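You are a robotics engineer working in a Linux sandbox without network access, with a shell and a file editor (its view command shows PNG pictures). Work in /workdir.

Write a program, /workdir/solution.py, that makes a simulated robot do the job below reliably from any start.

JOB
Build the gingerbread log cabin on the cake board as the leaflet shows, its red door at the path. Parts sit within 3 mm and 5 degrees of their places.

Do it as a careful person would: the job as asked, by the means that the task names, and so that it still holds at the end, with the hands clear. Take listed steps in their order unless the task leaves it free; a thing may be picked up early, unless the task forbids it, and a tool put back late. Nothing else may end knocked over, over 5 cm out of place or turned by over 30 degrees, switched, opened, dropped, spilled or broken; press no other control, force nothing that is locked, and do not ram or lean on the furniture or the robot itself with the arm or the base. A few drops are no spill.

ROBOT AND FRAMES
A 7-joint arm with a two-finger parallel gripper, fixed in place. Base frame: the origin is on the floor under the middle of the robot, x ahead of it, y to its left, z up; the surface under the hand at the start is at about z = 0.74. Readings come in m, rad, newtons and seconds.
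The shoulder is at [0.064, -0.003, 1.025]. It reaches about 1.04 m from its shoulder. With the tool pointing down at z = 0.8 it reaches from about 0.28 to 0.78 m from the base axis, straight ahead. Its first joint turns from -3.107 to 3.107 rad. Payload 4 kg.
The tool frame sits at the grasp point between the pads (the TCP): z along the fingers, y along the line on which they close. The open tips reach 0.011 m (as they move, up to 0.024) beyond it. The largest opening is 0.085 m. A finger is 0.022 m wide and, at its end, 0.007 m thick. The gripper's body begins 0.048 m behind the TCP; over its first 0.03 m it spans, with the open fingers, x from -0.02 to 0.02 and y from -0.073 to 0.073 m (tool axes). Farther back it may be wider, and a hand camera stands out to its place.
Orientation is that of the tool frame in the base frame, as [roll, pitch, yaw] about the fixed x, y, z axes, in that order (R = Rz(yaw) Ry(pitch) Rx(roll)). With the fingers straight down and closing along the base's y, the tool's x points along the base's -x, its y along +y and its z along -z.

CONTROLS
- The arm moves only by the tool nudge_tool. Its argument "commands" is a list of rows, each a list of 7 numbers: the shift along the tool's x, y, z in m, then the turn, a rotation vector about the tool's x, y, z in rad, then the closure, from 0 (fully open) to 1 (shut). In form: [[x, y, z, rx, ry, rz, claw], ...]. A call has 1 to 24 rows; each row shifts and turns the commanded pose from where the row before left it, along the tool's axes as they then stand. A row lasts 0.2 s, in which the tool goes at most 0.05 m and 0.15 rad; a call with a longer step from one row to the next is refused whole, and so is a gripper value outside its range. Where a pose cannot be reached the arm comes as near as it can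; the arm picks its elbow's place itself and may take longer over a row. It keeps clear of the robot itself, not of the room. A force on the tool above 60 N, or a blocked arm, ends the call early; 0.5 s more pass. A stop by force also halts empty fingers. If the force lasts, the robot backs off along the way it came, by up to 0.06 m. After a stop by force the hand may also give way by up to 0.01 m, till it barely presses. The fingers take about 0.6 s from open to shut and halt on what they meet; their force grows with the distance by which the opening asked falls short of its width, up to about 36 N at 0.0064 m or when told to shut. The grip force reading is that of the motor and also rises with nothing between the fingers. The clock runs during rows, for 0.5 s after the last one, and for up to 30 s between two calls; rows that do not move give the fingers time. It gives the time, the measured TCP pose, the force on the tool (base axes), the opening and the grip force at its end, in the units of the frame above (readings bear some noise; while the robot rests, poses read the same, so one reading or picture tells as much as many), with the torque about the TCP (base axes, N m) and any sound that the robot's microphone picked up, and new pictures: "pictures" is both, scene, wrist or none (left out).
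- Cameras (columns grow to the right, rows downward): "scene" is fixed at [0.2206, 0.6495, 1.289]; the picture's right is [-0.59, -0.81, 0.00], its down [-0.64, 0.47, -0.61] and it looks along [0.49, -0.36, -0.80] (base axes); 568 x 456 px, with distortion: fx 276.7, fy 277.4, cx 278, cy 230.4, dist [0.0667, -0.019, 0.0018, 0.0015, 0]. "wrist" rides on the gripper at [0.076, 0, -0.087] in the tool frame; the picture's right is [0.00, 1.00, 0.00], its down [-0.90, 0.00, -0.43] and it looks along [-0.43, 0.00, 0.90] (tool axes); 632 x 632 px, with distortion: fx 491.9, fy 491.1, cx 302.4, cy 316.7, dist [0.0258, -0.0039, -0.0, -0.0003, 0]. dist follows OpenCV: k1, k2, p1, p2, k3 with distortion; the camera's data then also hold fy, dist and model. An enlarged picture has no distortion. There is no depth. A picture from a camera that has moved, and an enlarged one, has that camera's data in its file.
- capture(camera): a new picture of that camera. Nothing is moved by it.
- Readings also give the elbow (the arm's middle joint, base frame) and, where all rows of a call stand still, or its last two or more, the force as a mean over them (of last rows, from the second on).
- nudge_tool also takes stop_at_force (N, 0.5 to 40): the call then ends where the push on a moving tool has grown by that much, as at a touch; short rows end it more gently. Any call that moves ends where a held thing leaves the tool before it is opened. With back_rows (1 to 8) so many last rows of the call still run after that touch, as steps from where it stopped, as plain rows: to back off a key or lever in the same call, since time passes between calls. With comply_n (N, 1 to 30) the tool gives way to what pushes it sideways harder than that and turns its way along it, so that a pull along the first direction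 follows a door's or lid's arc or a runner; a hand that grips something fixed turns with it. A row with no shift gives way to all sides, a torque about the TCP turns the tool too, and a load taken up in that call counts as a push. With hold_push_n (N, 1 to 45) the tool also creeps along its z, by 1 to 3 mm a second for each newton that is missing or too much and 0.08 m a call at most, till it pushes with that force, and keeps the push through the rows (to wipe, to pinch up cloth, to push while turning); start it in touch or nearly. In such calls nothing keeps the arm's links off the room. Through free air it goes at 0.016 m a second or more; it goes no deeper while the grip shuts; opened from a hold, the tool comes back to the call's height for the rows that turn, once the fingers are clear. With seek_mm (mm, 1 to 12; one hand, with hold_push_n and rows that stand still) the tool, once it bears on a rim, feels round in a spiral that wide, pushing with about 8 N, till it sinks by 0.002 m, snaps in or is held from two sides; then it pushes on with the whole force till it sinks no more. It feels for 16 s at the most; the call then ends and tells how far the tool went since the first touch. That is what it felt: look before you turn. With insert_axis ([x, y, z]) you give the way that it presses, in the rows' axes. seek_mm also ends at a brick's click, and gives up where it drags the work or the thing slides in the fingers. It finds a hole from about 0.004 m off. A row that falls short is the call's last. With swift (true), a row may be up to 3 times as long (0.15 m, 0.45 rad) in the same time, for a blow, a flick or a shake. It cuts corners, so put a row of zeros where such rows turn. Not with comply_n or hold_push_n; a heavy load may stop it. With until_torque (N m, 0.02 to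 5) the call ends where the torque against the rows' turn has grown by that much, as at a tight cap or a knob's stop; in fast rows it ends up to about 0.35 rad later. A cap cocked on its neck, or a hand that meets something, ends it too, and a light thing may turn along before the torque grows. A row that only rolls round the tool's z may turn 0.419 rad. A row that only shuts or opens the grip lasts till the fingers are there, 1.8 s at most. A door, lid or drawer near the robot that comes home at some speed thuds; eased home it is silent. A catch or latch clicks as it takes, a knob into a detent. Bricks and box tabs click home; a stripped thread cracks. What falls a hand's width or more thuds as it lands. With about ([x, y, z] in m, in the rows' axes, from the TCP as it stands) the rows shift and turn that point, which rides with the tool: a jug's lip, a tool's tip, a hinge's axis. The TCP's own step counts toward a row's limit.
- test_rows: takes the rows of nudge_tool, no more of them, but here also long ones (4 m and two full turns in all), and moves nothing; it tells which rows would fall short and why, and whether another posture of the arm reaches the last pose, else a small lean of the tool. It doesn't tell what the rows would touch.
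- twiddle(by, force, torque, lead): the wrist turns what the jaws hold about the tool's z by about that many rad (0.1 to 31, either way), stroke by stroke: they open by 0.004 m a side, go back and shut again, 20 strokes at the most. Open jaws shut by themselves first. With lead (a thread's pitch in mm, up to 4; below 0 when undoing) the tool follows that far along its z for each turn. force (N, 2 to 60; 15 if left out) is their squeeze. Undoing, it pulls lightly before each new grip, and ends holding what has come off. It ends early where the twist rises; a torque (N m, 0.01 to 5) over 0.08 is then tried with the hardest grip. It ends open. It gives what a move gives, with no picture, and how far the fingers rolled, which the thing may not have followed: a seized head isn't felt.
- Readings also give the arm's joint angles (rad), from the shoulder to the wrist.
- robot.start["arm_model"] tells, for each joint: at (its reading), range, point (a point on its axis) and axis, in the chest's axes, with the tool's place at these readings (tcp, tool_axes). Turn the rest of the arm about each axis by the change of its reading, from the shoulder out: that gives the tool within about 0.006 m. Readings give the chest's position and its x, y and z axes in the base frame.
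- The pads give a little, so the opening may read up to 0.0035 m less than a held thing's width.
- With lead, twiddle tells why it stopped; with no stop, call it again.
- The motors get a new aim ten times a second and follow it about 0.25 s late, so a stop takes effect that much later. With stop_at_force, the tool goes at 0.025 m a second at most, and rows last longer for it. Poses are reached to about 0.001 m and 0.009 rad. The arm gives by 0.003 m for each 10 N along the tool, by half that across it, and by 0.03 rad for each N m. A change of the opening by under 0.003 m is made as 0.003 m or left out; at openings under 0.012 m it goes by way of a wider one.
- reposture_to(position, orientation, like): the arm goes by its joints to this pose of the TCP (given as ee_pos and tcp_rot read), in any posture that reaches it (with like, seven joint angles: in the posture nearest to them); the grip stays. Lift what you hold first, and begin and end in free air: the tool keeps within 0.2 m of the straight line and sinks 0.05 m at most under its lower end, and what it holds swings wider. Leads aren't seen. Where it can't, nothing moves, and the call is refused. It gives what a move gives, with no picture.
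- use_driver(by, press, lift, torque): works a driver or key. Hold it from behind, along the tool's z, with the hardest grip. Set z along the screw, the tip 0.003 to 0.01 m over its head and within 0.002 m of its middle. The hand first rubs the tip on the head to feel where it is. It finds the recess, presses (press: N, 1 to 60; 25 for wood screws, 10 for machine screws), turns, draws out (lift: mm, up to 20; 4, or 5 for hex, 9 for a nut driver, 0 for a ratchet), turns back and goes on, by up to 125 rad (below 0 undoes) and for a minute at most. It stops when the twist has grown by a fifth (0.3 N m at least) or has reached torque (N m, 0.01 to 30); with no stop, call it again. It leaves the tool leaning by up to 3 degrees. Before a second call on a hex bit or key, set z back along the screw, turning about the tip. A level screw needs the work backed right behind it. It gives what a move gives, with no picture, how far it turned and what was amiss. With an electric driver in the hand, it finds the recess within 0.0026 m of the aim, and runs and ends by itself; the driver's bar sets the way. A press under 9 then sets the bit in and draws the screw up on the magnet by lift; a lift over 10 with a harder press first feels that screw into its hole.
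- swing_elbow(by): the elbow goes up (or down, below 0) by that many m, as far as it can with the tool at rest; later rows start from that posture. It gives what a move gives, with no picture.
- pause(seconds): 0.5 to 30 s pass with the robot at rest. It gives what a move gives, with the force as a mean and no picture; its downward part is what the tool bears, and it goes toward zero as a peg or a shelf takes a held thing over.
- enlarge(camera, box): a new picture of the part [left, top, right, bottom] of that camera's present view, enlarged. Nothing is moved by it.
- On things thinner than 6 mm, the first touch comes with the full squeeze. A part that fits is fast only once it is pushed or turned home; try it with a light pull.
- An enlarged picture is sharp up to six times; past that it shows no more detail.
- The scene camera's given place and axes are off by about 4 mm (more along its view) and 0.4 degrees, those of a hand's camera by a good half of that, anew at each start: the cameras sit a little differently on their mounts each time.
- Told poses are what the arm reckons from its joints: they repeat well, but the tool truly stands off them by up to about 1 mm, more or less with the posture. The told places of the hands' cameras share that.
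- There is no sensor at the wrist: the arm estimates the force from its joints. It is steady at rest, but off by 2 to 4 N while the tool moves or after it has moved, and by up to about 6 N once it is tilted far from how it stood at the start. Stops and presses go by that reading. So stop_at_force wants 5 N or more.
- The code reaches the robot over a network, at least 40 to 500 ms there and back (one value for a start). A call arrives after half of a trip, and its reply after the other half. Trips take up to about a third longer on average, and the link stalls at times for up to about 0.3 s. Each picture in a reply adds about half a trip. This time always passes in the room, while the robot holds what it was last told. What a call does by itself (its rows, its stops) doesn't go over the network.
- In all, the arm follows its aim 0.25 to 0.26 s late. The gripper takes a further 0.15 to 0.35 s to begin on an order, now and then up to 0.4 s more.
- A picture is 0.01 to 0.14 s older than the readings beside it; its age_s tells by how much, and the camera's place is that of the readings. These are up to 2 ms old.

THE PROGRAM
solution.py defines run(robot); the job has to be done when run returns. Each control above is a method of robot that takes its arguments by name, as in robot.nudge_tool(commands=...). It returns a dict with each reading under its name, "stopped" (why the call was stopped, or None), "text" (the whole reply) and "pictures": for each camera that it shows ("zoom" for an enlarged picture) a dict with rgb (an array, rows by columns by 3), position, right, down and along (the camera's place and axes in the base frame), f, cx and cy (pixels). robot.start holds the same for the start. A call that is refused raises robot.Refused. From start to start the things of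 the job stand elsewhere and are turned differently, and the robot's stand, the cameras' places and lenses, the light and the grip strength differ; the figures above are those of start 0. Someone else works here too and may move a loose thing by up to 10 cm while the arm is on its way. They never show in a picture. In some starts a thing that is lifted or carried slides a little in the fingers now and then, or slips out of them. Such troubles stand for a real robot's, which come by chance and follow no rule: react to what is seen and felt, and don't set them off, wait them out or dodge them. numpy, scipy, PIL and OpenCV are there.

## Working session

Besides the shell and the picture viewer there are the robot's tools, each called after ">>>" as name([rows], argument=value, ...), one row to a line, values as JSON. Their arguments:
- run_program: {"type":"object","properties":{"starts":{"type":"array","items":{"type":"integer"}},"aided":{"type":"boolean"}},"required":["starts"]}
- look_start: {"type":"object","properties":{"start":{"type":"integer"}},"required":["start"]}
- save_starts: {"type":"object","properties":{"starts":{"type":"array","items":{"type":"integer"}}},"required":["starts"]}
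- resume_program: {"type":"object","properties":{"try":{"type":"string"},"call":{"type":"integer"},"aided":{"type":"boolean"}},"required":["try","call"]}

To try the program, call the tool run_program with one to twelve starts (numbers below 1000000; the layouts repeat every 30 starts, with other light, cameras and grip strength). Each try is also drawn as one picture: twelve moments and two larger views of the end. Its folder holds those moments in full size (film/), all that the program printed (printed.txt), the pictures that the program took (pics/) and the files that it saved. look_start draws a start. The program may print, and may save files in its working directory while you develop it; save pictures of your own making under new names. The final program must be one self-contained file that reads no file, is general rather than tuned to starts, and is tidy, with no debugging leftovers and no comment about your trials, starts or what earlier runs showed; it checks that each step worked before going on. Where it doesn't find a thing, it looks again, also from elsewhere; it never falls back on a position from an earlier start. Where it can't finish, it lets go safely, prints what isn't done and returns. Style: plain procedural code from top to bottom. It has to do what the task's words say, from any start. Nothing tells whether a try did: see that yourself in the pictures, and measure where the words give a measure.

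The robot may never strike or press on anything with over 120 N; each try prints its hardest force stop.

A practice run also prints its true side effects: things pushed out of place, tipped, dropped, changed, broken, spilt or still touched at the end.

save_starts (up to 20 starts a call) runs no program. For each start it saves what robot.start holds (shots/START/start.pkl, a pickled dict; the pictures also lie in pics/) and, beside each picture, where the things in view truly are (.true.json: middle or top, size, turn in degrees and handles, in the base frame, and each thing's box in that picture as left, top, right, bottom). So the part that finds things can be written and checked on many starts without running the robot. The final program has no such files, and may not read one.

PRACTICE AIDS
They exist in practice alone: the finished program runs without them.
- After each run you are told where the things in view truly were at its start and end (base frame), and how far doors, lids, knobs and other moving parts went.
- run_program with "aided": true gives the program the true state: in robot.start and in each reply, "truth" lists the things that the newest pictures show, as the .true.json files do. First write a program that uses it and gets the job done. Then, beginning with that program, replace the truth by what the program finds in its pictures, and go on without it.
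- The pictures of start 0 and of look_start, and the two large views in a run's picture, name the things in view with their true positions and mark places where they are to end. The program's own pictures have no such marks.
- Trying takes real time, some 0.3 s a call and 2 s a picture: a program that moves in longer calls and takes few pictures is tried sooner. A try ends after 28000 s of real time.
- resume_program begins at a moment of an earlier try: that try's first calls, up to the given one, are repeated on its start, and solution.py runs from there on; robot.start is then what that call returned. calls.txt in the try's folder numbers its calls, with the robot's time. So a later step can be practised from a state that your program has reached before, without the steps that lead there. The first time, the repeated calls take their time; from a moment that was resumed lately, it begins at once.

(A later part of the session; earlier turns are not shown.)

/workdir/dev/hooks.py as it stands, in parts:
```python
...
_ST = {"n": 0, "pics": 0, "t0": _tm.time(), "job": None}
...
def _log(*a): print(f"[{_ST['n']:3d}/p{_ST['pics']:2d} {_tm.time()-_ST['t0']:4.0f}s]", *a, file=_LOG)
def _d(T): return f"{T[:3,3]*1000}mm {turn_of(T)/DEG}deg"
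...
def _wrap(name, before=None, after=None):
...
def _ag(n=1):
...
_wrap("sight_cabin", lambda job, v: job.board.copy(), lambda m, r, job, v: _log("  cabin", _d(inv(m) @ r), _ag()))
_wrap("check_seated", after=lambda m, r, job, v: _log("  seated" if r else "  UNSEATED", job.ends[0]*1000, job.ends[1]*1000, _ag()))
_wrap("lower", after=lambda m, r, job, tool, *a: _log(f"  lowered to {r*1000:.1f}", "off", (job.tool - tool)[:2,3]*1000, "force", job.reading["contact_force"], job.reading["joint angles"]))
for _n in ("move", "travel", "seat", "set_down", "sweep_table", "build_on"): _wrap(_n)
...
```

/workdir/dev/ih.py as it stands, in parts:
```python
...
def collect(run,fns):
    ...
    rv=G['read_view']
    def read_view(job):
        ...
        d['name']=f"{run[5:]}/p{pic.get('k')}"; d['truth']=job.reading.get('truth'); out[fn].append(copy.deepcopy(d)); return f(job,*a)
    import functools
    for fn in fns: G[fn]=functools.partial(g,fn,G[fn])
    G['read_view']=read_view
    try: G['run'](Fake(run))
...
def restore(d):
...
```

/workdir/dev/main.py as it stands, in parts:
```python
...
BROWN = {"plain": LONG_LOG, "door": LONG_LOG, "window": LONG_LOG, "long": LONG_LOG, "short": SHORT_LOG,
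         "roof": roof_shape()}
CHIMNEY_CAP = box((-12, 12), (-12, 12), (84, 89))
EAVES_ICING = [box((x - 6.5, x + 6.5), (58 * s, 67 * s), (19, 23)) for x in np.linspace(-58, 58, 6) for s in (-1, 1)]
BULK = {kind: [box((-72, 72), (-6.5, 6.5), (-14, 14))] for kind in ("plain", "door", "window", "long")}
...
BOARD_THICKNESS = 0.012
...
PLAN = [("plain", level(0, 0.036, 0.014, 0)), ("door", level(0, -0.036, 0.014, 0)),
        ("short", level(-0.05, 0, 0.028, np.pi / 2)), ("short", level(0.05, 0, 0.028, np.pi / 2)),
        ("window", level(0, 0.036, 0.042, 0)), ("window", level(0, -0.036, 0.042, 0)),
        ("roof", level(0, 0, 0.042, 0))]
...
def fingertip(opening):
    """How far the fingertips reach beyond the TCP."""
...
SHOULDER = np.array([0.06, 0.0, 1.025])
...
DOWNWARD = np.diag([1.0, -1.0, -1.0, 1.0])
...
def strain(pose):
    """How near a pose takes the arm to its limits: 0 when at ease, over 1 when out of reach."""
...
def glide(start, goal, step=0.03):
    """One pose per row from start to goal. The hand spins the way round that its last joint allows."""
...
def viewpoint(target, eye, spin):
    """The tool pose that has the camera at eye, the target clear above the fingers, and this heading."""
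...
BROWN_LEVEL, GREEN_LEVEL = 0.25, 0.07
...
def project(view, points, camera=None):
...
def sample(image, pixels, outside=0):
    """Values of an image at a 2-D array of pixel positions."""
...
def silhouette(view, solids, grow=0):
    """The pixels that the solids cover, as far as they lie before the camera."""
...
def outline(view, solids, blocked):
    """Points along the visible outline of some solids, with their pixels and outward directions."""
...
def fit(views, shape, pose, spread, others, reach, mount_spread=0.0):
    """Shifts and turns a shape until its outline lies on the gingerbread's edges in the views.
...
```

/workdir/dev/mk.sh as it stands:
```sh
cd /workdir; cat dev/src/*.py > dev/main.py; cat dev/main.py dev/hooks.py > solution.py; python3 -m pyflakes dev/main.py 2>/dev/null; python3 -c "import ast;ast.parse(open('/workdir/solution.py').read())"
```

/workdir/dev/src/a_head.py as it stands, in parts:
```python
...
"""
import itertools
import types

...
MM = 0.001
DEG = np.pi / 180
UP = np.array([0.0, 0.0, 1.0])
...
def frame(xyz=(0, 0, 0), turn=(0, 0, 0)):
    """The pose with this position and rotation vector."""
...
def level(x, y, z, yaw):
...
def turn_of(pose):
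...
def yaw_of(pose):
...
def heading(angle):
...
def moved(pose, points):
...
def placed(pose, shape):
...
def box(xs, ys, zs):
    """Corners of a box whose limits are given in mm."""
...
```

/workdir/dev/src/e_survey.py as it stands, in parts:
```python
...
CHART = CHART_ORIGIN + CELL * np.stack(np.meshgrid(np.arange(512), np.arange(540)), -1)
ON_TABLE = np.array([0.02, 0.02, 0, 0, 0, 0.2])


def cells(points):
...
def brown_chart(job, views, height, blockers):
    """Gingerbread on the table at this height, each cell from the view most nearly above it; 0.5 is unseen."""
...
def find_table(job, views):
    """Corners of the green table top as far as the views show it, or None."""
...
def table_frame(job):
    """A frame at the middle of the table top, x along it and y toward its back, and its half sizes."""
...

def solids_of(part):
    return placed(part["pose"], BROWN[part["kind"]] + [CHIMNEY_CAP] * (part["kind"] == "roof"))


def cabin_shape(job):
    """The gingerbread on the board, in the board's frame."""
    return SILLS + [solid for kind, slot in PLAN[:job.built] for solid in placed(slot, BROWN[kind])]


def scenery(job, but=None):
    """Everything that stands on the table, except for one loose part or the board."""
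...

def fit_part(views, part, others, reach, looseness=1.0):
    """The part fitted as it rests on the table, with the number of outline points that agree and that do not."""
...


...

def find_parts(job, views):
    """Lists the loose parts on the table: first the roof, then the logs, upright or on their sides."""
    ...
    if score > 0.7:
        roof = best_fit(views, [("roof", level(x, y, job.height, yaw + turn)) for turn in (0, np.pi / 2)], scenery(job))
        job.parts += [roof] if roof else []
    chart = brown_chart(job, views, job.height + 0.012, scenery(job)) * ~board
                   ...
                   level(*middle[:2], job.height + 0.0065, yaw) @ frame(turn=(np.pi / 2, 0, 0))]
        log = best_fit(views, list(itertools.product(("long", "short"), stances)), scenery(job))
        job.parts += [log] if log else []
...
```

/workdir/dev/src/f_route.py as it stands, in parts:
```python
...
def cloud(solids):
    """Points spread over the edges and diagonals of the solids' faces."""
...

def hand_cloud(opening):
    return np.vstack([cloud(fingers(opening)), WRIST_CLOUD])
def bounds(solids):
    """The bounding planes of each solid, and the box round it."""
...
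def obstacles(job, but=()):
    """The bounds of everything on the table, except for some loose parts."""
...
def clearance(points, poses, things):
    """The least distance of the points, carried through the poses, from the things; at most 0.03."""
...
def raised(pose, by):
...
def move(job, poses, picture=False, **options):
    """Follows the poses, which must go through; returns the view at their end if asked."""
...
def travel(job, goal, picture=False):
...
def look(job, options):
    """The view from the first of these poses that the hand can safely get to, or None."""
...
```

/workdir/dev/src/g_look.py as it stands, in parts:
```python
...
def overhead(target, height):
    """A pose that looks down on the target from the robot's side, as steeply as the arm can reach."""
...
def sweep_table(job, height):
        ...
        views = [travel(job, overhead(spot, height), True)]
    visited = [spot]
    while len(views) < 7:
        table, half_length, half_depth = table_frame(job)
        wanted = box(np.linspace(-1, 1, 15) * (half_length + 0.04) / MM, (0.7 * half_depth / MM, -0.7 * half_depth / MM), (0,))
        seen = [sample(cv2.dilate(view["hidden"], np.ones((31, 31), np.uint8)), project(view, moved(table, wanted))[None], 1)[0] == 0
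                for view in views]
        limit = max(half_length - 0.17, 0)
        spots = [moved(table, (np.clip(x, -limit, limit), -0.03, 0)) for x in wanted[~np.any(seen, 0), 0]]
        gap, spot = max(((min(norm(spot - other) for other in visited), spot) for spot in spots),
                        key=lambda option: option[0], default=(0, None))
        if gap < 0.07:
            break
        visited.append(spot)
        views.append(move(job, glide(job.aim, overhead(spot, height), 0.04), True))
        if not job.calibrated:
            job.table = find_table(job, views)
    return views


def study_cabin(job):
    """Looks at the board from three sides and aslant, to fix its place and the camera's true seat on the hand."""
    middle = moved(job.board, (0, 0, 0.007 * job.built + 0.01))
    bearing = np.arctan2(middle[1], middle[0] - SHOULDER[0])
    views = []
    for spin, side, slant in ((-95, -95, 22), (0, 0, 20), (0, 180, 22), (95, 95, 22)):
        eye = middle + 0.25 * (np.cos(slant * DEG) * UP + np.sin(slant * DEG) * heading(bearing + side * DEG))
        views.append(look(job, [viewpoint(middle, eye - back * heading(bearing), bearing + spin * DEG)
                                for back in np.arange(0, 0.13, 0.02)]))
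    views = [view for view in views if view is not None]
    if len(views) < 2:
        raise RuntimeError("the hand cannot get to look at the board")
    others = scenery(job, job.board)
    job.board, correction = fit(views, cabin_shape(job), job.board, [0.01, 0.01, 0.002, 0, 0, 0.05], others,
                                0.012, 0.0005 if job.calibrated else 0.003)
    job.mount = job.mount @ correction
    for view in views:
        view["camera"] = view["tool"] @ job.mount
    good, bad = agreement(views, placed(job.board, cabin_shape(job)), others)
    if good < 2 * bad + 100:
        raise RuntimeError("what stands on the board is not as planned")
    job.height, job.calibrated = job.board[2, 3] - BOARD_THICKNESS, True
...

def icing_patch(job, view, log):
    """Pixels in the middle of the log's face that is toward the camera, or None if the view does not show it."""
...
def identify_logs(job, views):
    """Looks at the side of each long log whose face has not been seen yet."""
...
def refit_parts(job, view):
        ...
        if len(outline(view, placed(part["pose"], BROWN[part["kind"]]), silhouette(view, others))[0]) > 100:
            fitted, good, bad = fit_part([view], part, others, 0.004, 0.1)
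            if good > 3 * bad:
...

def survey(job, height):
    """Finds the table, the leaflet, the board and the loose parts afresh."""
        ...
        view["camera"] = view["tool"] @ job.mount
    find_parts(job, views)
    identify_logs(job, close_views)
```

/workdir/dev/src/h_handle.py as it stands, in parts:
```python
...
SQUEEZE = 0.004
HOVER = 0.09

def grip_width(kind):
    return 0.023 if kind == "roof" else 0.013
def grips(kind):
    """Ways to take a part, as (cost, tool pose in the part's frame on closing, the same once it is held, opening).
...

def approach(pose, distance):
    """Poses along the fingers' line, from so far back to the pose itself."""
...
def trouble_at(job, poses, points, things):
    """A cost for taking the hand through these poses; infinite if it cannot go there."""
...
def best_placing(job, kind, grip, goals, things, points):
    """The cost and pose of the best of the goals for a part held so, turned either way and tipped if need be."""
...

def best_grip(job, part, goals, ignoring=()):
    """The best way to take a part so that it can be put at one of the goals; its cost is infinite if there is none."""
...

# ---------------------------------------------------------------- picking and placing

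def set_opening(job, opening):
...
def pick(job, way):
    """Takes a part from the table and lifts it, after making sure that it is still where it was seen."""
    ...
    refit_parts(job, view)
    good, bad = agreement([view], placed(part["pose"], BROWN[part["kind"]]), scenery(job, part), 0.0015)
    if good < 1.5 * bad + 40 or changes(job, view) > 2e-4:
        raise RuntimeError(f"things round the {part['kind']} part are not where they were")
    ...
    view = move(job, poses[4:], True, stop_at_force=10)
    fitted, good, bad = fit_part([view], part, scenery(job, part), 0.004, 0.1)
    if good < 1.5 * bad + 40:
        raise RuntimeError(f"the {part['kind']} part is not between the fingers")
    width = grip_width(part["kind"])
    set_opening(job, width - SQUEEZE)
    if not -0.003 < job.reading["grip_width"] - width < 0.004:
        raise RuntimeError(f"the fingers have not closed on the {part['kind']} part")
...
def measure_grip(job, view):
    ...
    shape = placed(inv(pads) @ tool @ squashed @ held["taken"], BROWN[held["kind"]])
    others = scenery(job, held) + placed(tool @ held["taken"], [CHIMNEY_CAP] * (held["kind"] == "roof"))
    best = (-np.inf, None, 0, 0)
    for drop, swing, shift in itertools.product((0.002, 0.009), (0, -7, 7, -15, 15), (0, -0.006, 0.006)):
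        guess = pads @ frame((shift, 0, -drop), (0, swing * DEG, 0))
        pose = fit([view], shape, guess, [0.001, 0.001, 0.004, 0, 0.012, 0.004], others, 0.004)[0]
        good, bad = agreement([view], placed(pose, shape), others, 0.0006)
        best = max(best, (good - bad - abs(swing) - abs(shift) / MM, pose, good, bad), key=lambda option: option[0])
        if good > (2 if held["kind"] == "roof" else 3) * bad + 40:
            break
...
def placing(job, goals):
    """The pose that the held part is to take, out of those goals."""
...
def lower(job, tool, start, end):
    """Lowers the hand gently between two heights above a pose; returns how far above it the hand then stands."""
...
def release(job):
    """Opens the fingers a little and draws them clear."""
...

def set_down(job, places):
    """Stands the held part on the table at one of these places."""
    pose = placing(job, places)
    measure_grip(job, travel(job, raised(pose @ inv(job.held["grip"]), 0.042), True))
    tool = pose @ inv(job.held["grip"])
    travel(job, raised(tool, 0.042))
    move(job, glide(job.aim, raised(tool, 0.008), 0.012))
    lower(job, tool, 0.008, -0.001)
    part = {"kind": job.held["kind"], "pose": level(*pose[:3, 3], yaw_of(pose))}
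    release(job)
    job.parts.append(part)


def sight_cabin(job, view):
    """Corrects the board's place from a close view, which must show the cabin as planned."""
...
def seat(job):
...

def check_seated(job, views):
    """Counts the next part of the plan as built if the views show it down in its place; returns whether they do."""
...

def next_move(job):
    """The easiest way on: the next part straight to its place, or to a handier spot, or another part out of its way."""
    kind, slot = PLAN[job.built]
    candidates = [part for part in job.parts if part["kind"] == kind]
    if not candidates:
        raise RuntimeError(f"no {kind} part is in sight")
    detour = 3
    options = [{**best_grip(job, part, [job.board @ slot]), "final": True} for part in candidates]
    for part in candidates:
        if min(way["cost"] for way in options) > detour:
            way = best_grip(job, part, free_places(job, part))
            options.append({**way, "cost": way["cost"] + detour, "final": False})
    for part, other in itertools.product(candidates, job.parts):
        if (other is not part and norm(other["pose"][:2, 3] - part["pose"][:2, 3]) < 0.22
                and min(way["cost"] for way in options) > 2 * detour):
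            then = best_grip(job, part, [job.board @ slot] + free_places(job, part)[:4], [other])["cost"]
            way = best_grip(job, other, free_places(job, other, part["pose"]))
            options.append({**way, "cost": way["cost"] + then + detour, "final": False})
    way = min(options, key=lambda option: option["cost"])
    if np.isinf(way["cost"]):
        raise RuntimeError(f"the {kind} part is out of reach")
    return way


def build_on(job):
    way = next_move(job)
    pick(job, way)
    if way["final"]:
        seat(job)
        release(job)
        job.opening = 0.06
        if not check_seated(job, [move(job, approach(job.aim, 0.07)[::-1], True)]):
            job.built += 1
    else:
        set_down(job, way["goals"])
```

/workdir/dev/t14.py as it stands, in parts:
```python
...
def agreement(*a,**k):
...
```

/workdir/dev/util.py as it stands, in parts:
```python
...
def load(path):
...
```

```bash
cd /workdir; python3 - <<'EOF'
p='dev/src/e_survey.py'; s=open(p).read()
a=s.index('def solids_of'); b=s.index('def cabin_shape')
s=s[:a]+'''def solids_of(part):
    return placed(part["pose"], BROWN[part["kind"]] + [CHIMNEY_CAP] * (part["kind"] == "roof"))


def trim_of(part):
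    """The white icing that breaks a part's brown outline."""
    return placed(part["pose"], [CHIMNEY_CAP, *EAVES_ICING] * (part["kind"] == "roof"))


'''+s[b:]
a=s.index('def fit_part'); b=s.index('def find_parts')
s=s[:a]+'''def fit_part(views, part, others, reach, spread):
    """The part fitted to the views, with the number of outline points that agree and that do not."""
    stance = level(*part["pose"][:3, 3], yaw_of(part["pose"]))
    shape = placed(inv(stance) @ part["pose"], BROWN[part["kind"]])
    pose = fit(views, shape, stance, spread, others + trim_of(part), reach)[0]
    part = {**part, "pose": pose @ inv(stance) @ part["pose"]}
    return part, *agreement(views, placed(pose, shape), others + trim_of(part), 0.0015)


def best_fit(views, guesses, others, reach, spread):
    """The guess, of kind and pose, whose outline fits the views best; None if none fits."""
    fits = [fit_part(views, {"kind": kind, "pose": pose}, others, reach, spread) for kind, pose in guesses]
    part, good, bad = max(fits, key=lambda f: f[1] - f[2])
    return part if good > max(40, 1.2 * bad) else None


'''+s[b:]
s=s.replace('''        roof = best_fit(views, [("roof", level(x, y, job.height, yaw + turn)) for turn in (0, np.pi / 2)], scenery(job))
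''','''        guesses = [("roof", level(x, y, job.height, yaw + turn)) for turn in (0, np.pi / 2)]
        roof = best_fit(views, guesses, scenery(job), 0.012, ON_TABLE)
''')
s=s.replace('''log = best_fit(views, list(itertools.product(("long", "short"), stances)), scenery(job))''','''log = best_fit(views, itertools.product(("long", "short"), stances), scenery(job), 0.012, ON_TABLE)''')
s=s.replace('''ON_TABLE = np.array([0.02, 0.02, 0, 0, 0, 0.2])
''','''ON_TABLE = np.array([0.02, 0.02, 0, 0, 0, 0.2])
ANY_WAY = np.array([0.005, 0.005, 0.005, 0.3, 0.1, 0.1])
''')
open(p,'w').write(s)

p='dev/src/g_look.py'; s=open(p).read()
a=s.index('    visited = [spot]'); b=s.index('def icing_patch')
s=s[:a]+'''    visited = [spot]
    while len(views) < 8:
        table, half_length, half_depth = table_frame(job)
        wanted = box(np.linspace(-1, 1, 15) * (half_length / MM + 30), np.array([-1, 0, 0.7]) * half_depth / MM, (0,))
        seen = [sample(cv2.dilate(view["hidden"], np.ones((31, 31), np.uint8)),
                       project(view, moved(table, wanted))[None], 1)[0] == 0 for view in views]
        limit = max(half_length - 0.14, 0)
        spots = moved(table, np.clip(wanted[~np.any(seen, 0)], (-limit, -0.13, 0), (limit, -0.03, 0)))
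        gap, spot = max(((min(norm(spot - other) for other in visited), spot) for spot in spots),
                        key=lambda option: option[0], default=(0, None))
        if gap < 0.05:
            break
        visited.append(spot)
        views.append(move(job, glide(job.aim, overhead(spot, height), 0.04), True))
        if not job.calibrated:
            job.table = find_table(job, views)
    return views


def look_round(job, middle):
    """Close views of a spot from several sides, with the hand turned differently for each."""
    bearing = np.arctan2(middle[1], middle[0] - SHOULDER[0])
    views = []
    for spin, side in ((-95, -95), (0, 0), (0, 180), (95, 95)):
        eye = middle + 0.23 * UP + 0.09 * heading(bearing + side * DEG)
        views.append(look(job, [viewpoint(middle, eye - back * heading(bearing), bearing + spin * DEG)
                                for back in np.arange(0, 0.21, 0.02)]))
    views = [view for view in views if view is not None]
    if len(views) < 2:
        raise RuntimeError("the hand cannot get to take a close look")
    return views


def cabin_top(job):
    return moved(job.board, (0, 0, 0.007 * job.built + 0.01))


def study_cabin(job):
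    """Fixes the board's place, and the camera's true seat on the hand, from close views of what stands on it."""
    views, others = look_round(job, cabin_top(job)), scenery(job, job.board)
    job.board, correction = fit(views, cabin_shape(job), job.board, [0.01, 0.01, 0.002, 0, 0, 0.05], others,
                                0.012, 0.0005 if job.calibrated else 0.003)
    job.mount = job.mount @ correction
    for view in views:
        view["camera"] = view["tool"] @ job.mount
    good, bad = agreement(views, placed(job.board, cabin_shape(job)), others)
    if good < (0.3 if job.calibrated else 2) * bad + 100:
        raise RuntimeError("what stands on the board is not as planned")
    job.height, job.calibrated = job.board[2, 3] - BOARD_THICKNESS, True
    return views


def check_seated(job, views):
    """Counts the next part of the plan as built if the views show it down in its place; returns whether they do."""
    kind, slot = PLAN[job.built]
    place = job.board @ slot
    part, good, bad = fit_part(views, {"kind": kind, "pose": place}, scenery(job), 0.005,
                               [0.002, 0.002, 0.004, 0.01, 0.04, 0.02])
    ends = np.array([(-0.05, 0, 0), (0.05, 0, 0)])
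    off = moved(inv(place) @ part["pose"], ends) - ends
    job.ends = off
    seated = bool(good > 2 * bad + 40 and np.all(np.abs(off) < (0.003, 0.003, 0.0045)))
    job.built += seated
    return seated


'''+s[b:]
s=s.replace("fit_part([view], part, others, 0.004, 0.1)","fit_part([view], part, others, 0.004, 0.1 * ON_TABLE)")
a=s.index('def survey')
s=s[:a]+'''def missing(job):
    """The kinds of the parts still to be built on that are not among the loose parts."""
    kinds = [kind for kind, _ in PLAN[job.built:]]
    for part in job.parts:
        if part["kind"] in kinds:
            kinds.remove(part["kind"])
    return kinds


def likely_poses(job, views, kind, spots):
    """Poses near these spots, tilted any way, in which a part best covers the gingerbread not yet accounted for."""
    marks = []
    for view in views:
        mark = np.where(view["red"] > BROWN_LEVEL, 1.0 - silhouette(view, scenery(job), 2), -1.0)
        marks.append(cv2.blur(np.float32(mark * (1 - view["hidden"]) * silhouette(view, [job.table], 10)), (5, 5)))
    chance = np.random.default_rng(len(job.reading["text"]))
    points = cloud(BULK[kind])
    points = points[chance.permutation(len(points))[:60]] * (1, 0.8, 0.8)
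    count, roll = 12000, 0.3 if kind == "roof" else 1.5
    places = chance.choice(spots, count) + chance.normal(0, 0.015, (count, 3))
    turns = Rotation.from_euler("xyz", chance.uniform(-1, 1, (count, 3)) * (roll, 0.5, np.pi / 2))
    for spread in np.geomspace(1, 0.06, 14):
        shapes = places[:, None] + np.einsum("nij,pj->npi", turns.as_matrix(), points)
        score = sum(sample(mark, project(view, shapes)).mean(1) for view, mark in zip(views, marks))
        best = np.argsort(np.maximum(job.height - shapes[..., 2].min(1), 0) / 0.01 - score)[:100]
        poses = [frame(places[k], turns[k].as_rotvec()) for k in best[:3]]
        parents = np.repeat(best, 25)
        places = places[parents] + chance.normal(0, 0.01 * spread, (len(parents), 3))
        turns = turns[parents] * Rotation.from_rotvec(chance.normal(0, spread, (len(parents), 3)) * (roll / 2, 0.15, 0.15))
    return poses


def find_stray(job, views, kind):
    """Looks for a part that has fallen onto the board or onto other things, and lists it if it is found."""
    heights = job.height + np.array([0.01, 0.03, 0.05, 0.07])
    spots = np.vstack([np.column_stack([CHART[strange], np.full(strange.sum(), height)]) for height in heights
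                       for strange in [brown_chart(job, views, height, scenery(job)) > 0.9]] + [cabin_top(job)])
    middle = likely_poses(job, views, kind, spots)[0][:3, 3]
    close_views = look_round(job, middle)
    poses = likely_poses(job, close_views, kind, [middle])
    rolls = (0,) if kind == "roof" else (0, -25, 25, 90)
    guesses = [(kind, pose @ frame(turn=(roll * DEG, 0, 0))) for pose in poses[:2] for roll in rolls]
    part = best_fit(close_views, guesses, scenery(job), 0.005, ANY_WAY)
    if part is not None:
        if part["pose"][2, 2] < 0 and kind != "roof":
            part["pose"] = part["pose"] @ frame(turn=(np.pi, 0, 0))
        job.parts.append(part)


'''+s[a:]
s=s.replace('''    find_parts(job, views)
    identify_logs(job, close_views)
''','''    find_parts(job, views)
    identify_logs(job, close_views)
    job.parts = [part for part in job.parts if part["kind"] != "long"]
    if PLAN[job.built][0] in missing(job):
        check_seated(job, close_views)
    for kind in missing(job):
        find_stray(job, views + close_views, kind)
''')
open(p,'w').write(s)

p='dev/src/h_handle.py'; s=open(p).read()
a=s.index('def grip_width'); b=s.index('def approach')
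s=s[:a]+'''def grips(kind, quarter):
    """Ways to take a part, as (cost, tool pose in the part's frame on closing, the same once held, width, opening).

    The roof is held by its chimney. A log is held by its faces from the top, or from so many quarter turns round it.
    Leaning about the line between the pads costs little. A log that is otherwise out of reach is taken off its
    middle, or with the pads askew, so that it turns into them as they close.
    """
    width, lowest = (0.023, 0.063) if kind == "roof" else (0.028, -0.003) if quarter % 2 else (0.013, -0.008)
    around = frame(turn=(quarter * np.pi / 2, 0, 0))
    best_pitch, sides, stances = 25, (0, 90, 180, 270), [(0, 0, 0)]
    if kind != "roof":
        best_pitch, sides, stances = 0, (0, 180), [(0, 0, shift) for shift in (0, -0.016, 0.016)]
    if kind != "roof" and quarter == 0:
        stances += list(itertools.product((0, -8, 8, -16, 16, -24, 24, -30, 30), (0, -15, 15, -30, 30), (0,)))[1:]
    for (roll, slew, shift), side, pitch, play in itertools.product(stances, sides, range(-25, 61, 5), (16, 11, 7)):
        lean = frame(turn=(0, 0, side * DEG)) @ frame(turn=(0, -pitch * DEG, 0)) @ DOWNWARD @ frame((0, 0, -fingertip(width)))
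        height = lowest + 0.011 * abs(np.sin(pitch * DEG))
        askew = frame((shift, 0, height + 0.012 * abs(np.sin(roll * DEG))), (roll * DEG, 0, slew * DEG))
        cost = abs(pitch - best_pitch) / (40 if pitch > 0 else 15) + 0.5 * (side % 180 > 0) + (16 - play) ** 2 / 150
        cost += (2 + abs(roll) / 8 + abs(slew) / 12) * bool(roll or slew) + 2 * bool(shift)
        opening = width + MM * round(play + 20 * (abs(np.sin(roll * DEG)) + abs(np.sin(slew * DEG))))
        yield cost, around @ askew @ lean, around @ frame((shift, 0, height)) @ lean, width, opening


'''+s[b:]
a=s.index('def best_grip'); b=s.index('# ---------------------------------------------------------------- picking and placing')
s=s[:a]+'''def best_grip(job, part, goals, ignoring=(), quarter=0):
    """The best way to take a part so that it can be put at one of the goals; its cost is infinite if there is none."""
    kind, things, bulk = part["kind"], obstacles(job, [part, *ignoring]), cloud(BULK[part["kind"]])
    placings = {}
    best = {"cost": np.inf, "part": part, "goals": goals, "final": False}
    for cost, closing, held, width, opening in sorted(grips(kind, quarter), key=lambda grip: grip[0]):
        tool = part["pose"] @ closing
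        if cost >= best["cost"] or tool[2, 2] > -0.4 or strain(tool) > 1:
            continue
        cost += trouble_at(job, approach(tool, HOVER), hand_cloud(opening), things)
        if cost >= best["cost"]:
            continue
        if not np.allclose(closing, held) and clearance(bulk, [tool @ inv(held)], things) < 0.004:
            continue
        if held.tobytes() not in placings:
            placings[held.tobytes()] = best_placing(job, kind, inv(held), goals, things, hand_cloud(width + 0.012))[0]
        cost += placings[held.tobytes()]
        if cost < best["cost"]:
            best.update(cost=cost, closing=closing, held=held, width=width, opening=opening)
    return best


def clear_places(job, part, stance, yaws, farthest, kept_clear=()):
    """Poses on the table within reach, nearest first, in which the part has this stance and is clear of everything."""
    table, half_length, half_depth = table_frame(job)
    corners, points = np.vstack(BULK[part["kind"]]), cloud(BULK[part["kind"]])
    things = obstacles(job, [part]) + bounds(kept_clear)
    rest = job.height - moved(stance, corners)[:, 2].min()
    options = []
    for x, y, yaw in itertools.product(np.arange(-half_length, half_length, 0.025),
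                                       np.arange(-half_depth, half_depth, 0.025), yaws):
        if np.all(np.abs(moved(level(x, y, 0, yaw) @ stance, corners))[:, :2] < (half_length - 0.03, half_depth - 0.02)):
            pose = level(*moved(table, (x, y, 0))[:2], rest, yaw_of(table) + yaw) @ stance
            if 0.42 < norm(pose[:2, 3] - SHOULDER[:2]) < farthest:
                options.append(pose)
    options.sort(key=lambda pose: norm(pose[:2, 3] - part["pose"][:2, 3]))
    return (pose for pose in options if clearance(points, [pose], things) > 0.018)


def free_places(job, part, farthest=0.71, kept_clear=()):
    """Some places on the table where the part can stand upright."""
    places = clear_places(job, part, np.eye(4), np.arange(0, 180, 30) * DEG, farthest, kept_clear)
    return list(itertools.islice(places, 24))


def end_places(job, log):
    """Some places on the table where a log can stand on end, to be taken by its faces from there."""
    things, points = obstacles(job, [log]), hand_cloud(0.03)
    leaning = frame(turn=(0, -55 * DEG, 0)) @ DOWNWARD @ frame((0, 0, -fingertip(0.013)))
    places = clear_places(job, log, frame(turn=(0, np.pi / 2, 0)), np.arange(0, 360, 30) * DEG, 0.7)
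    handy = [pose for pose in places if strain(pose @ leaning) < 0.6
             and min(strain(pose @ frame(turn=(side * np.pi / 2, 0, 0)) @ leaning) for side in (-1, 1)) < 0.6]
    handy = [pose for pose in handy if trouble_at(job, approach(pose @ leaning, HOVER), points, things) < 0.5]
    return handy[::len(handy) // 40 + 1]


def hand_room(job, way):
    """A solid over the part of the table that the hand needs for taking a part this way."""
    points = np.vstack([moved(pose, hand_cloud(way["opening"])) for pose in approach(way["part"]["pose"] @ way["closing"], HOVER)])
    points = points[points[:, 2] < job.height + 0.1]
    return np.vstack([points, points * (1, 1, 0) + job.height * UP])


'''+s[b:]
s=s.replace('''    good, bad = agreement([view], placed(part["pose"], BROWN[part["kind"]]), scenery(job, part), 0.0015)
''','''    good, bad = agreement([view], placed(part["pose"], BROWN[part["kind"]]), scenery(job, part) + trim_of(part), 0.0015)
''')
s=s.replace("fit_part([view], part, scenery(job, part), 0.004, 0.1)","fit_part([view], part, scenery(job, part), 0.004, 0.1 * ON_TABLE)")
s=s.replace('''    width = grip_width(part["kind"])
    set_opening(job, width - SQUEEZE)
    if not -0.003 < job.reading["grip_width"] - width < 0.004:''','''    set_opening(job, way["width"] - SQUEEZE)
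    if not -0.003 < job.reading["grip_width"] - way["width"] < 0.004:''')
s=s.replace('''    others = scenery(job, held) + placed(tool @ held["taken"], [CHIMNEY_CAP] * (held["kind"] == "roof"))
''','''    others = scenery(job, held) + trim_of({"kind": held["kind"], "pose": tool @ held["taken"]})
    roll = 0.02 * (held["kind"] == "roof")
''')
s=s.replace("[0.001, 0.001, 0.004, 0, 0.012, 0.004]","[0.001, 0.001, 0.004, roll, 0.012, 0.004]")
s=s.replace('''if good > (2 if held["kind"] == "roof" else 3) * bad + 40:''','''if good > 3 * bad + 40:''')
a=s.index('def set_down'); b=s.index('def sight_cabin')
s=s[:a]+'''def set_down(job, places):
    """Stands the held part on the table at one of these places."""
    pose = placing(job, places)
    tool = pose @ inv(job.held["grip"])
    travel(job, raised(tool, 0.042))
    if lower(job, tool, 0.042, -0.002) > 0.016:
        raise RuntimeError(f"something is in the way of the {job.held['kind']} part")
    part = {"kind": job.held["kind"], "pose": level(*pose[:3, 3], 0) @ frame(turn=turn_of(pose))}
    release(job)
    job.parts.append(part)


'''+s[b:]
a=s.index('def check_seated'); 
s=s[:a]+'''def next_move(job):
    """The easiest way on: the next part straight to its place, or first to a handier spot or onto its end,
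    or another part out of its way."""
    kind, slot = PLAN[job.built]
    candidates = [part for part in job.parts if part["kind"] == kind]
    if not candidates:
        raise RuntimeError(f"no {kind} part is in sight")
    detour = 3
    options = [{**best_grip(job, part, [job.board @ slot]), "final": True}
               for part in candidates if part["pose"][2, 2] > 0.7]
    options.append({"cost": np.inf})

    def cheapest():
        return min(options, key=lambda way: way["cost"])

    for part in candidates:
        if cheapest()["cost"] > detour:
            way = best_grip(job, part, free_places(job, part))
            options.append({**way, "cost": way["cost"] + detour})
    for part, other in itertools.product(candidates, job.parts):
        if other is not part and norm(other["pose"][:2, 3] - part["pose"][:2, 3]) < 0.22 and cheapest()["cost"] > 2 * detour:
            then = best_grip(job, part, [job.board @ slot] + free_places(job, part)[:4], [other])
            if np.isfinite(then["cost"]):
                way = best_grip(job, other, free_places(job, other, 0.85, [hand_room(job, then)]))
                options.append({**way, "cost": way["cost"] + then["cost"] + detour})
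    for part in candidates:
        if np.isinf(cheapest()["cost"]) and kind != "roof":
            places = end_places(job, part)
            options += [best_grip(job, part, places, quarter=quarter) for quarter in (1, 3)]
    if np.isinf(cheapest()["cost"]):
        raise RuntimeError(f"the {kind} part is out of reach")
    return cheapest()


def build_on(job):
    way = next_move(job)
    pick(job, way)
    if not way["final"]:
        set_down(job, way["goals"])
        return
    seat(job)
    release(job)
    job.opening = 0.06
    view = move(job, approach(job.aim, 0.07)[::-1], True)
    if not check_seated(job, [view]) and not check_seated(job, look_round(job, cabin_top(job))):
        raise RuntimeError(f"the {way['part']['kind']} part does not sit in its place")


'''
open(p,'w').write(s)
p='dev/src/f_route.py'; s=open(p).read()
s=s.replace('''def hand_cloud(opening):''','''@functools.lru_cache(maxsize=None)
def hand_cloud(opening):''')
open(p,'w').write(s)
p='dev/src/a_head.py'; s=open(p).read()
s=s.replace("import itertools\n","import functools\nimport itertools\n")
open(p,'w').write(s)
EOF
sh dev/mk.sh; cat dev/t14.py
```

```text
from ih import *
np.set_printoptions(precision=1,suppress=True,linewidth=220)
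D={d['name']:d for f in sorted(glob.glob('runs/*/measure_grip.pkl')) for d in pickle.load(open(f,'rb'))}
ag=M.agreement; L=[]; E=[]
def agreement(*a,**k):
    r=ag(*a,**k); L.append(f"{r[0]}/{r[1]}"); return r
M.agreement=agreement
for n in D:
    if len(sys.argv)>1 and not any(a in n for a in sys.argv[1:]): continue
    job,v=restore(D[n]); h=job.held; g=h.setdefault('taken',h['grip']).copy(); L.clear()
    try: M.measure_grip(job,v); e=inv(g)@h['grip']
    except RuntimeError as x: print(n,x,L[:6]); continue
    t=job.reading['truth']; t=t['things'] if isinstance(t,dict) else t
    P=job.tool@h['grip']; c=moved(P,(0,0,0.0445*(h['kind']=='roof'))); th=min(t,key=lambda x:norm(np.array(x['centre'])-c)); d=P[:3,:3].T@(th['centre']-c)*1000
    E.append(d[2])
    if h['kind']=='roof' or len(L)>1 or abs(e[2,3])>0.0012 or abs(d[2])>1.5: print(n[4:],h['kind'],e[:3,3]*1000,turn_of(e)/DEG,' '.join(L[:3]),len(L),'true',d,th['tilt'])
print(np.mean(E),np.std(E))
```

```bash
cd /workdir; sed -i '/    job.ends = off/d' dev/src/g_look.py; python3 - <<'EOF'
p='dev/hooks.py'; s=open(p).read()
a=s.index('_wrap("check_seated"'); b=s.index('_wrap("lower"')
s=s[:a]+'''_wrap("fit_part", after=lambda m, r, *a: _ST.update(fit=r[0]))
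_wrap("check_seated", lambda job, v: job.board @ PLAN[job.built][1], lambda m, r, job, v: _log("  seated" if r else "  UNSEATED", _d(inv(m) @ _ST["fit"]["pose"]), _ag(), len(v)))
_wrap("find_stray", lambda job, *a: len(job.parts), lambda m, r, job, v, k: _log("STRAY", k, _d(job.parts[-1]["pose"]) if len(job.parts) > m else "none", _ag(8)))
'''+s[b:]
open(p,'w').write(s)
EOF
sh dev/mk.sh; cd dev; sed -i "s#glob.glob('runs/#glob.glob('/workdir/runs/#" t14.py; cd ..; python3 dev/t14.py 015_ 014_ 2>&1 | cut -c1-150 | grep -v "^_start[0-9]*/p[0-9]* \(plain\|door\|short\|window\).* 1 true"; cat > dev/t23.py <<'EOF'
import sys; sys.path.insert(0,'/workdir/dev')
from ih import *
np.set_printoptions(precision=1,suppress=True,linewidth=220)
fp=M.fit_part; L=[]
def fit_part(*a): r=fp(*a); L.append(r); return r
M.fit_part=fit_part
for f in sorted(glob.glob('runs/015*/check_seated.pkl')):
    for d in pickle.load(open(f,'rb')):
        job,v=restore(d); b=job.built; place=job.board@PLAN[b][1]; ok=M.check_seated(job,[v]); e=inv(place)@L[-1][0]['pose']
        if b==6 or not ok: print(d['name'],b,ok,e[:3,3]*1000,turn_of(e)/DEG,L[-1][1:])
EOF
python3 dev/t23.py | sed 's/np.int64//g'
```

```text
start0/p17 door [0.1 0.2 0. ] [-0.  -0.5  0.1] 133/0 1 true [ 1.4 -0.2  1.6] 1
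start0/p21 short [-0.1  0.3 -0. ] [ 0.  -0.2  0.1] 122/0 1 true [ 1.1 -0.2  1.9] 0
start0/p25 short [-0.4  0.2  1.9] [-0.  0. -0.] 161/0 1 true [ 0.9 -0.1 -1. ] 0
start0/p37 roof [-2.4 -0.1 -6.1] [-0.2  1.   0.1] 126/12 1 true [ 0.8 -0.1  0.4] 1
start1/p29 window [-0.  -0.1 -3. ] [ 0.  -0.4 -0. ] 136/0 1 true [ 0.5 -0.5  1.1] 0
start1/p37 roof [ 1.2  0.  -5. ] [-0.1 -0.3 -0. ] 124/0 1 true [-0.2 -0.1  0.7] 1
start2/p17 door [-0.  -0.3 -3.6] [ 0.  -0.2  0. ] 144/0 1 true [ 0.1 -0.2  1.6] 0
start2/p21 short [-0.1 -0.4 -3.3] [0.  0.  0.1] 129/1 1 true [0.1 0.7 0.7] 1
start2/p29 window [ 0.  -0.3 -4.2] [-0.  -0.2  0. ] 152/0 1 true [-0.2  0.   0.5] 0
start2/p30 window [-0.5 -0.  -4.2] [-0.  -0.2 -0. ] 154/0 1 true [ 0.7 -0.2  0.6] 0
start2/p31 window [-0.5 -0.  -4.2] [-0.  -0.2 -0. ] 151/0 1 true [ 0.3 -0.1  0.9] 1
start2/p47 roof [0.5 0.3 0.7] [-0.  -0.2 -0.1] 119/2 1 true [0.2 0.5 0.1] 0
start5/p37 roof [-0.3 -0.3  0.3] [-0.1  0.1  0.1] 155/10 1 true [ 0.2  0.5 -0.5] 0
start6/p37 roof [ 0.1 -0.2  0.2] [-0.2 -0.  -0. ] 120/4 1 true [-0.6  0.1 -0.3] 0
start8/p17 door [-0.2 -0.4 -0.6] [-0.  -0.5 -0.1] 137/0 1 true [ 1.2 -0.5  1.5] 1
start8/p37 roof [-0.   0.2  0.3] [-0.  -0.2 -0. ] 139/4 1 true [ 1.  -0.2  0.1] 0
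start0/p12 plain [-0.1  0.2 -4.9] [-0.   0.2  0.1] 170/0 1 true [ 0.3 -0.1  1. ] 1
start0/p20 short [-0.   0.2 -2.8] [-0.  -0.2  0.1] 127/0 1 true [0.9 0.4 0.8] 0
start0/p24 short [-0.1  0.1 -9.1] [ 0.  -0.2  0.1] 168/0 1 true [1.2 0.4 0.6] 1
start0/p28 window [-0.1  0.2 -3.2] [-0.  -0.4  0.1] 144/0 1 true [ 0.9 -0.2  1.5] 0
start0/p32 window [ 0.2  0.  -3.2] [ 0.  -0.4  0.1] 148/0 1 true [0.9 0.3 1.9] 1
start0/p36 roof [ 0.  -0.1  0.4] [-0.1  0.  -0.1] 118/3 1 true [0.3 0.3 0.7] 0
start1/p37 roof [0.2 0.1 0.5] [-0.   0.1 -0.1] 111/0 1 true [-0.5 -0.3 -0.1] 0
start10/p14 plain [0.1 0.2 0.1] [-0.   0.  -0.1] 148/0 1 true [-1.5 -0.3 -2.7] 1
start10/p18 door [ 0.  -0.3 -0.8] [-0.  -0.1 -0. ] 155/0 1 true [-0.6  0.7 -2. ] 0
start10/p22 short [ 0.  -0.4 -2.7] [-0. -0. -0.] 130/0 1 true [ 0.9  1.2 -1.6] 1
start10/p26 short [-0.  -0.4 -0. ] [ 0.  -0.1  0. ] 120/1 1 true [ 1.5  1.3 -2.7] 0
start10/p30 window [ 0.  -0.4 -0.6] [ 0.  -0.1 -0. ] 152/2 1 true [ 0.   0.1 -1.9] 0
start10/p34 window [-0.  -0.3 -0.3] [-0.  -0.1 -0. ] 145/1 1 true [ 0.5  0.3 -2.1] 0
start10/p46 roof [0.2 0.4 0.7] [0.1 0.1 0. ] 111/2 1 true [-1.   0.1 -2.5] 0
start11/p18 door [ 0.1 -0.  -0.6] [ 0.  -0.4 -0.1] 138/1 1 true [ 0.6 -0.1  1.6] 0
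start11/p53 window [ 0.  -0.1 -3.2] [ 0.  -0.4 -0.1] 133/0 1 true [ 0.4 -0.7  1.9] 0
start11/p57 window [ 0.1  0.1 -0.4] [ 0.  -0.4 -0. ] 132/0 1 true [ 0.6 -0.4  2.1] 0
start11/p61 roof [ 0.3 -0.1  0.6] [ 0.  -0.2  0.1] 113/0 1 true [-0.4  0.7  1.6] 0
start12/p36 roof [ 0.  -0.1  0.3] [-0.1 -0.1  0. ] 115/0 1 true [ 0.2 -0.5 -0.1] 0
start13/p14 plain [ 0.   0.3 -0.5] [-0.   0.4  0. ] 140/0 1 true [ 0.1 -0.8  1.9] 0
start13/p25 short [-0.2 -0.4 -0.2] [ 0.  -0.1 -0. ] 115/9 1 true [0.7 0.4 2. ] 0
start13/p53 window [0.6 0.6 1.3] [-0.  -0.1  0. ] 198/0 1 true [-0.  -0.9  0. ] 0
start13/p57 roof [ 0.4 -0.2  0.8] [-0.2 -0.2  0. ] 123/2 1 true [0.5 0.2 0.2] 0
start14/p16 window [-0.2 -0.4 -2.4] [0.  0.  0.1] 192/0 1 true [0.6 1.3 1.4] 1
start14/p50 roof [0.1 0.3 0.4] [ 0.1 -0.1 -0.1] 117/0 1 true [-0.3 -0.3  0.7] 0
start3/p27 short [0.1 0.1 1.3] [ 0.  0. -0.] 136/0 1 true [-1.2  0.3 -0.3] 0
start3/p39 roof [-0.  -0.   0.2] [-0.1 -0.  -0. ] 100/0 1 true [-0.6  0.1 -0.3] 0
start4/p14 plain [-0.1  0.4 -2.5] [ 0.   0.4 -0.2] 141/0 1 true [-0.1 -0.6  0.6] 0
start4/p18 door [-0.1 -0.4 -4.1] [-0.  -0.3 -0.1] 151/1 1 true [ 0.7 -0.1  0.7] 0
start4/p22 short [ 0.  -0.4 -2.1] [ 0.   0.3 -0.1] 128/0 1 true [0.  0.1 0.4] 1
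start5/p36 roof [ 0.1 -0.2  0.4] [-0.1  0.2  0.1] 155/8 1 true [ 0.1  0.2 -0.2] 0
start7/p17 door [ 0.1 -0.4 -0.4] [ 0.  -0.4  0.1] 139/0 1 true [0.1 0.2 1.6] 0
start7/p21 short [-0.3 -0.4 -2. ] [-0.  -6.6  0. ] 102/21 86/33 72/64 4 true [ 1.  -0.5  3.6] 0
start7/p25 short [-0.1 -0.4 -3.6] [ 0.  -0.3  0.1] 111/14 1 true [0.1 0.3 1.5] 0
start7/p33 window [-0.6 -0.5  1.6] [0.  0.2 0.2] 233/1 1 true [ 1.3  0.2 -0.9] 0
start7/p37 roof [0.4 0.4 0.5] [ 0.  -0.3 -0.1] 102/9 1 true [ 0.1 -0.2  0.2] 0
start7/p38 roof [1.3 3.  0.3] [ 1.6 -0.9 -0.1] 95/7 1 true [ 0.2 -0.6  1. ] 2
start7/p39 roof [1.6 3.2 0.4] [ 1.8 -0.9 -0. ] 97/7 1 true [ 0.2 -0.4  1. ] 2
start7/p40 roof [1.7 3.2 0.3] [ 1.8 -1.  -0. ] 96/8 1 true [-0.4 -0.2  1. ] 2
start9/p29 short [-0.2 -0.2 -0.6] [ 0. -0. -0.] 125/1 1 true [1.  0.9 2.2] 0
start9/p33 short [-0.2 -0.2 -0.5] [ 0.  -0.1 -0. ] 125/1 1 true [0.4 0.7 2.1] 1
start9/p42 window [-0.   0.1 -3. ] [ 0.   0.3 -0. ] 218/0 1 true [-1.   0.2  1.5] 0
start9/p55 roof [-0.1  0.1 -0.4] [ 0.1  0.1 -0.1] 128/40 61/80 68/87 30 true [0.4 0.1 1.1] 0
0.5615713577481491 0.9844731938999891
015_start0/p37 6 True [0.1 0.1 0.8] [-0.1 -0.2 -0.2] ((169), (11))
015_start1/p38 6 True [-0.3  0.1  0.5] [-0.1  0.4 -0.3] ((182), (3))
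015_start10/p47 6 True [ 0.6 -0.4 -0.2] [-0.  -0.3  0.2] ((186), (4))
015_start11/p15 0 False [-0.5  0.8  2.9] [0.1 2.7 0. ] ((345), (1))
015_start11/p62 6 True [ 0.3 -0.1 -0. ] [-0.1 -0.2 -0. ] ((180), (2))
015_start12/p37 6 True [ 1.2 -0.5  0.1] [ 0.  -0.3 -0. ] ((183), (2))
015_start13/p58 6 True [ 0.1  0.7 -0.5] [-0.   0.2  0.2] ((182), (2))
015_start14/p13 0 False [-0.2  0.4  2.7] [0.  2.3 0.2] ((351), (1))
015_start14/p51 6 True [0.5 0.2 1.7] [-0.1 -0.1  0.1] ((176), (2))
015_start3/p40 6 True [-0.4 -0.8 -0.4] [-0.  -0.2  0.1] ((171), (2))
015_start5/p37 6 True [ 0.1 -0.   0.4] [-0.  -0.3  0.1] ((179), (5))
015_start7/p41 6 True [ 2.3 -0.2  2.9] [-0.1  0.1  0.1] ((147), (11))
015_start9/p56 6 True [-0.4  0.2 -0. ] [-0.   0.2 -0. ] ((189), (1))
```

```bash
cd /workdir; python3 dev/t20.py 015_start7/p21 015_start9/p55; grep -A6 "next 2" runs/015_start7/log.txt | grep -v joints | cut -c17-190
```

```text
015_start7/p21 [ 0.3321 -0.8999  1.718 ] 0 62.0 61.421122377980645 width 0.0122 0.0122
015_start9/p55 [ 0.4339  0.1477 45.2671] 0 -132.0 47.93030488781422 width 0.0228 0.0228
== next 2 short final cost 0.6 pitch 0 skew [0. 0. 0.] open 29
  changes 0 mm2 362/0
  picked: moved [ 0.8 -1.1  0. ] off plan [-0.3  0.   0.6]mm [ 0.  -0.1  0. ]deg width 0.0122 0.0122 force 18.0 [-1.3, -3.4, 1.1] 388/0
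  in hand [-0.3 -0.4 -2. ]mm [-0.  -6.6  0. ]deg 86/33 72/64 112/21 TRUE [ 1.  -0.5  3.6] tilt 0
  cabin [-0.2 -0.1  0.7]mm [ 0.1 -0.   0. ]deg 574/4
  lowered to 2.6 off [0.4 0.4] force [-3.0, -2.4, 6.6] [0.351, 1.178, 0.01, 0.644, 0.059, 1.395, 0.707]
  seated [-0.6 -0.2  1.1] [-0.6 -0.4 -0.4] 214/1
```

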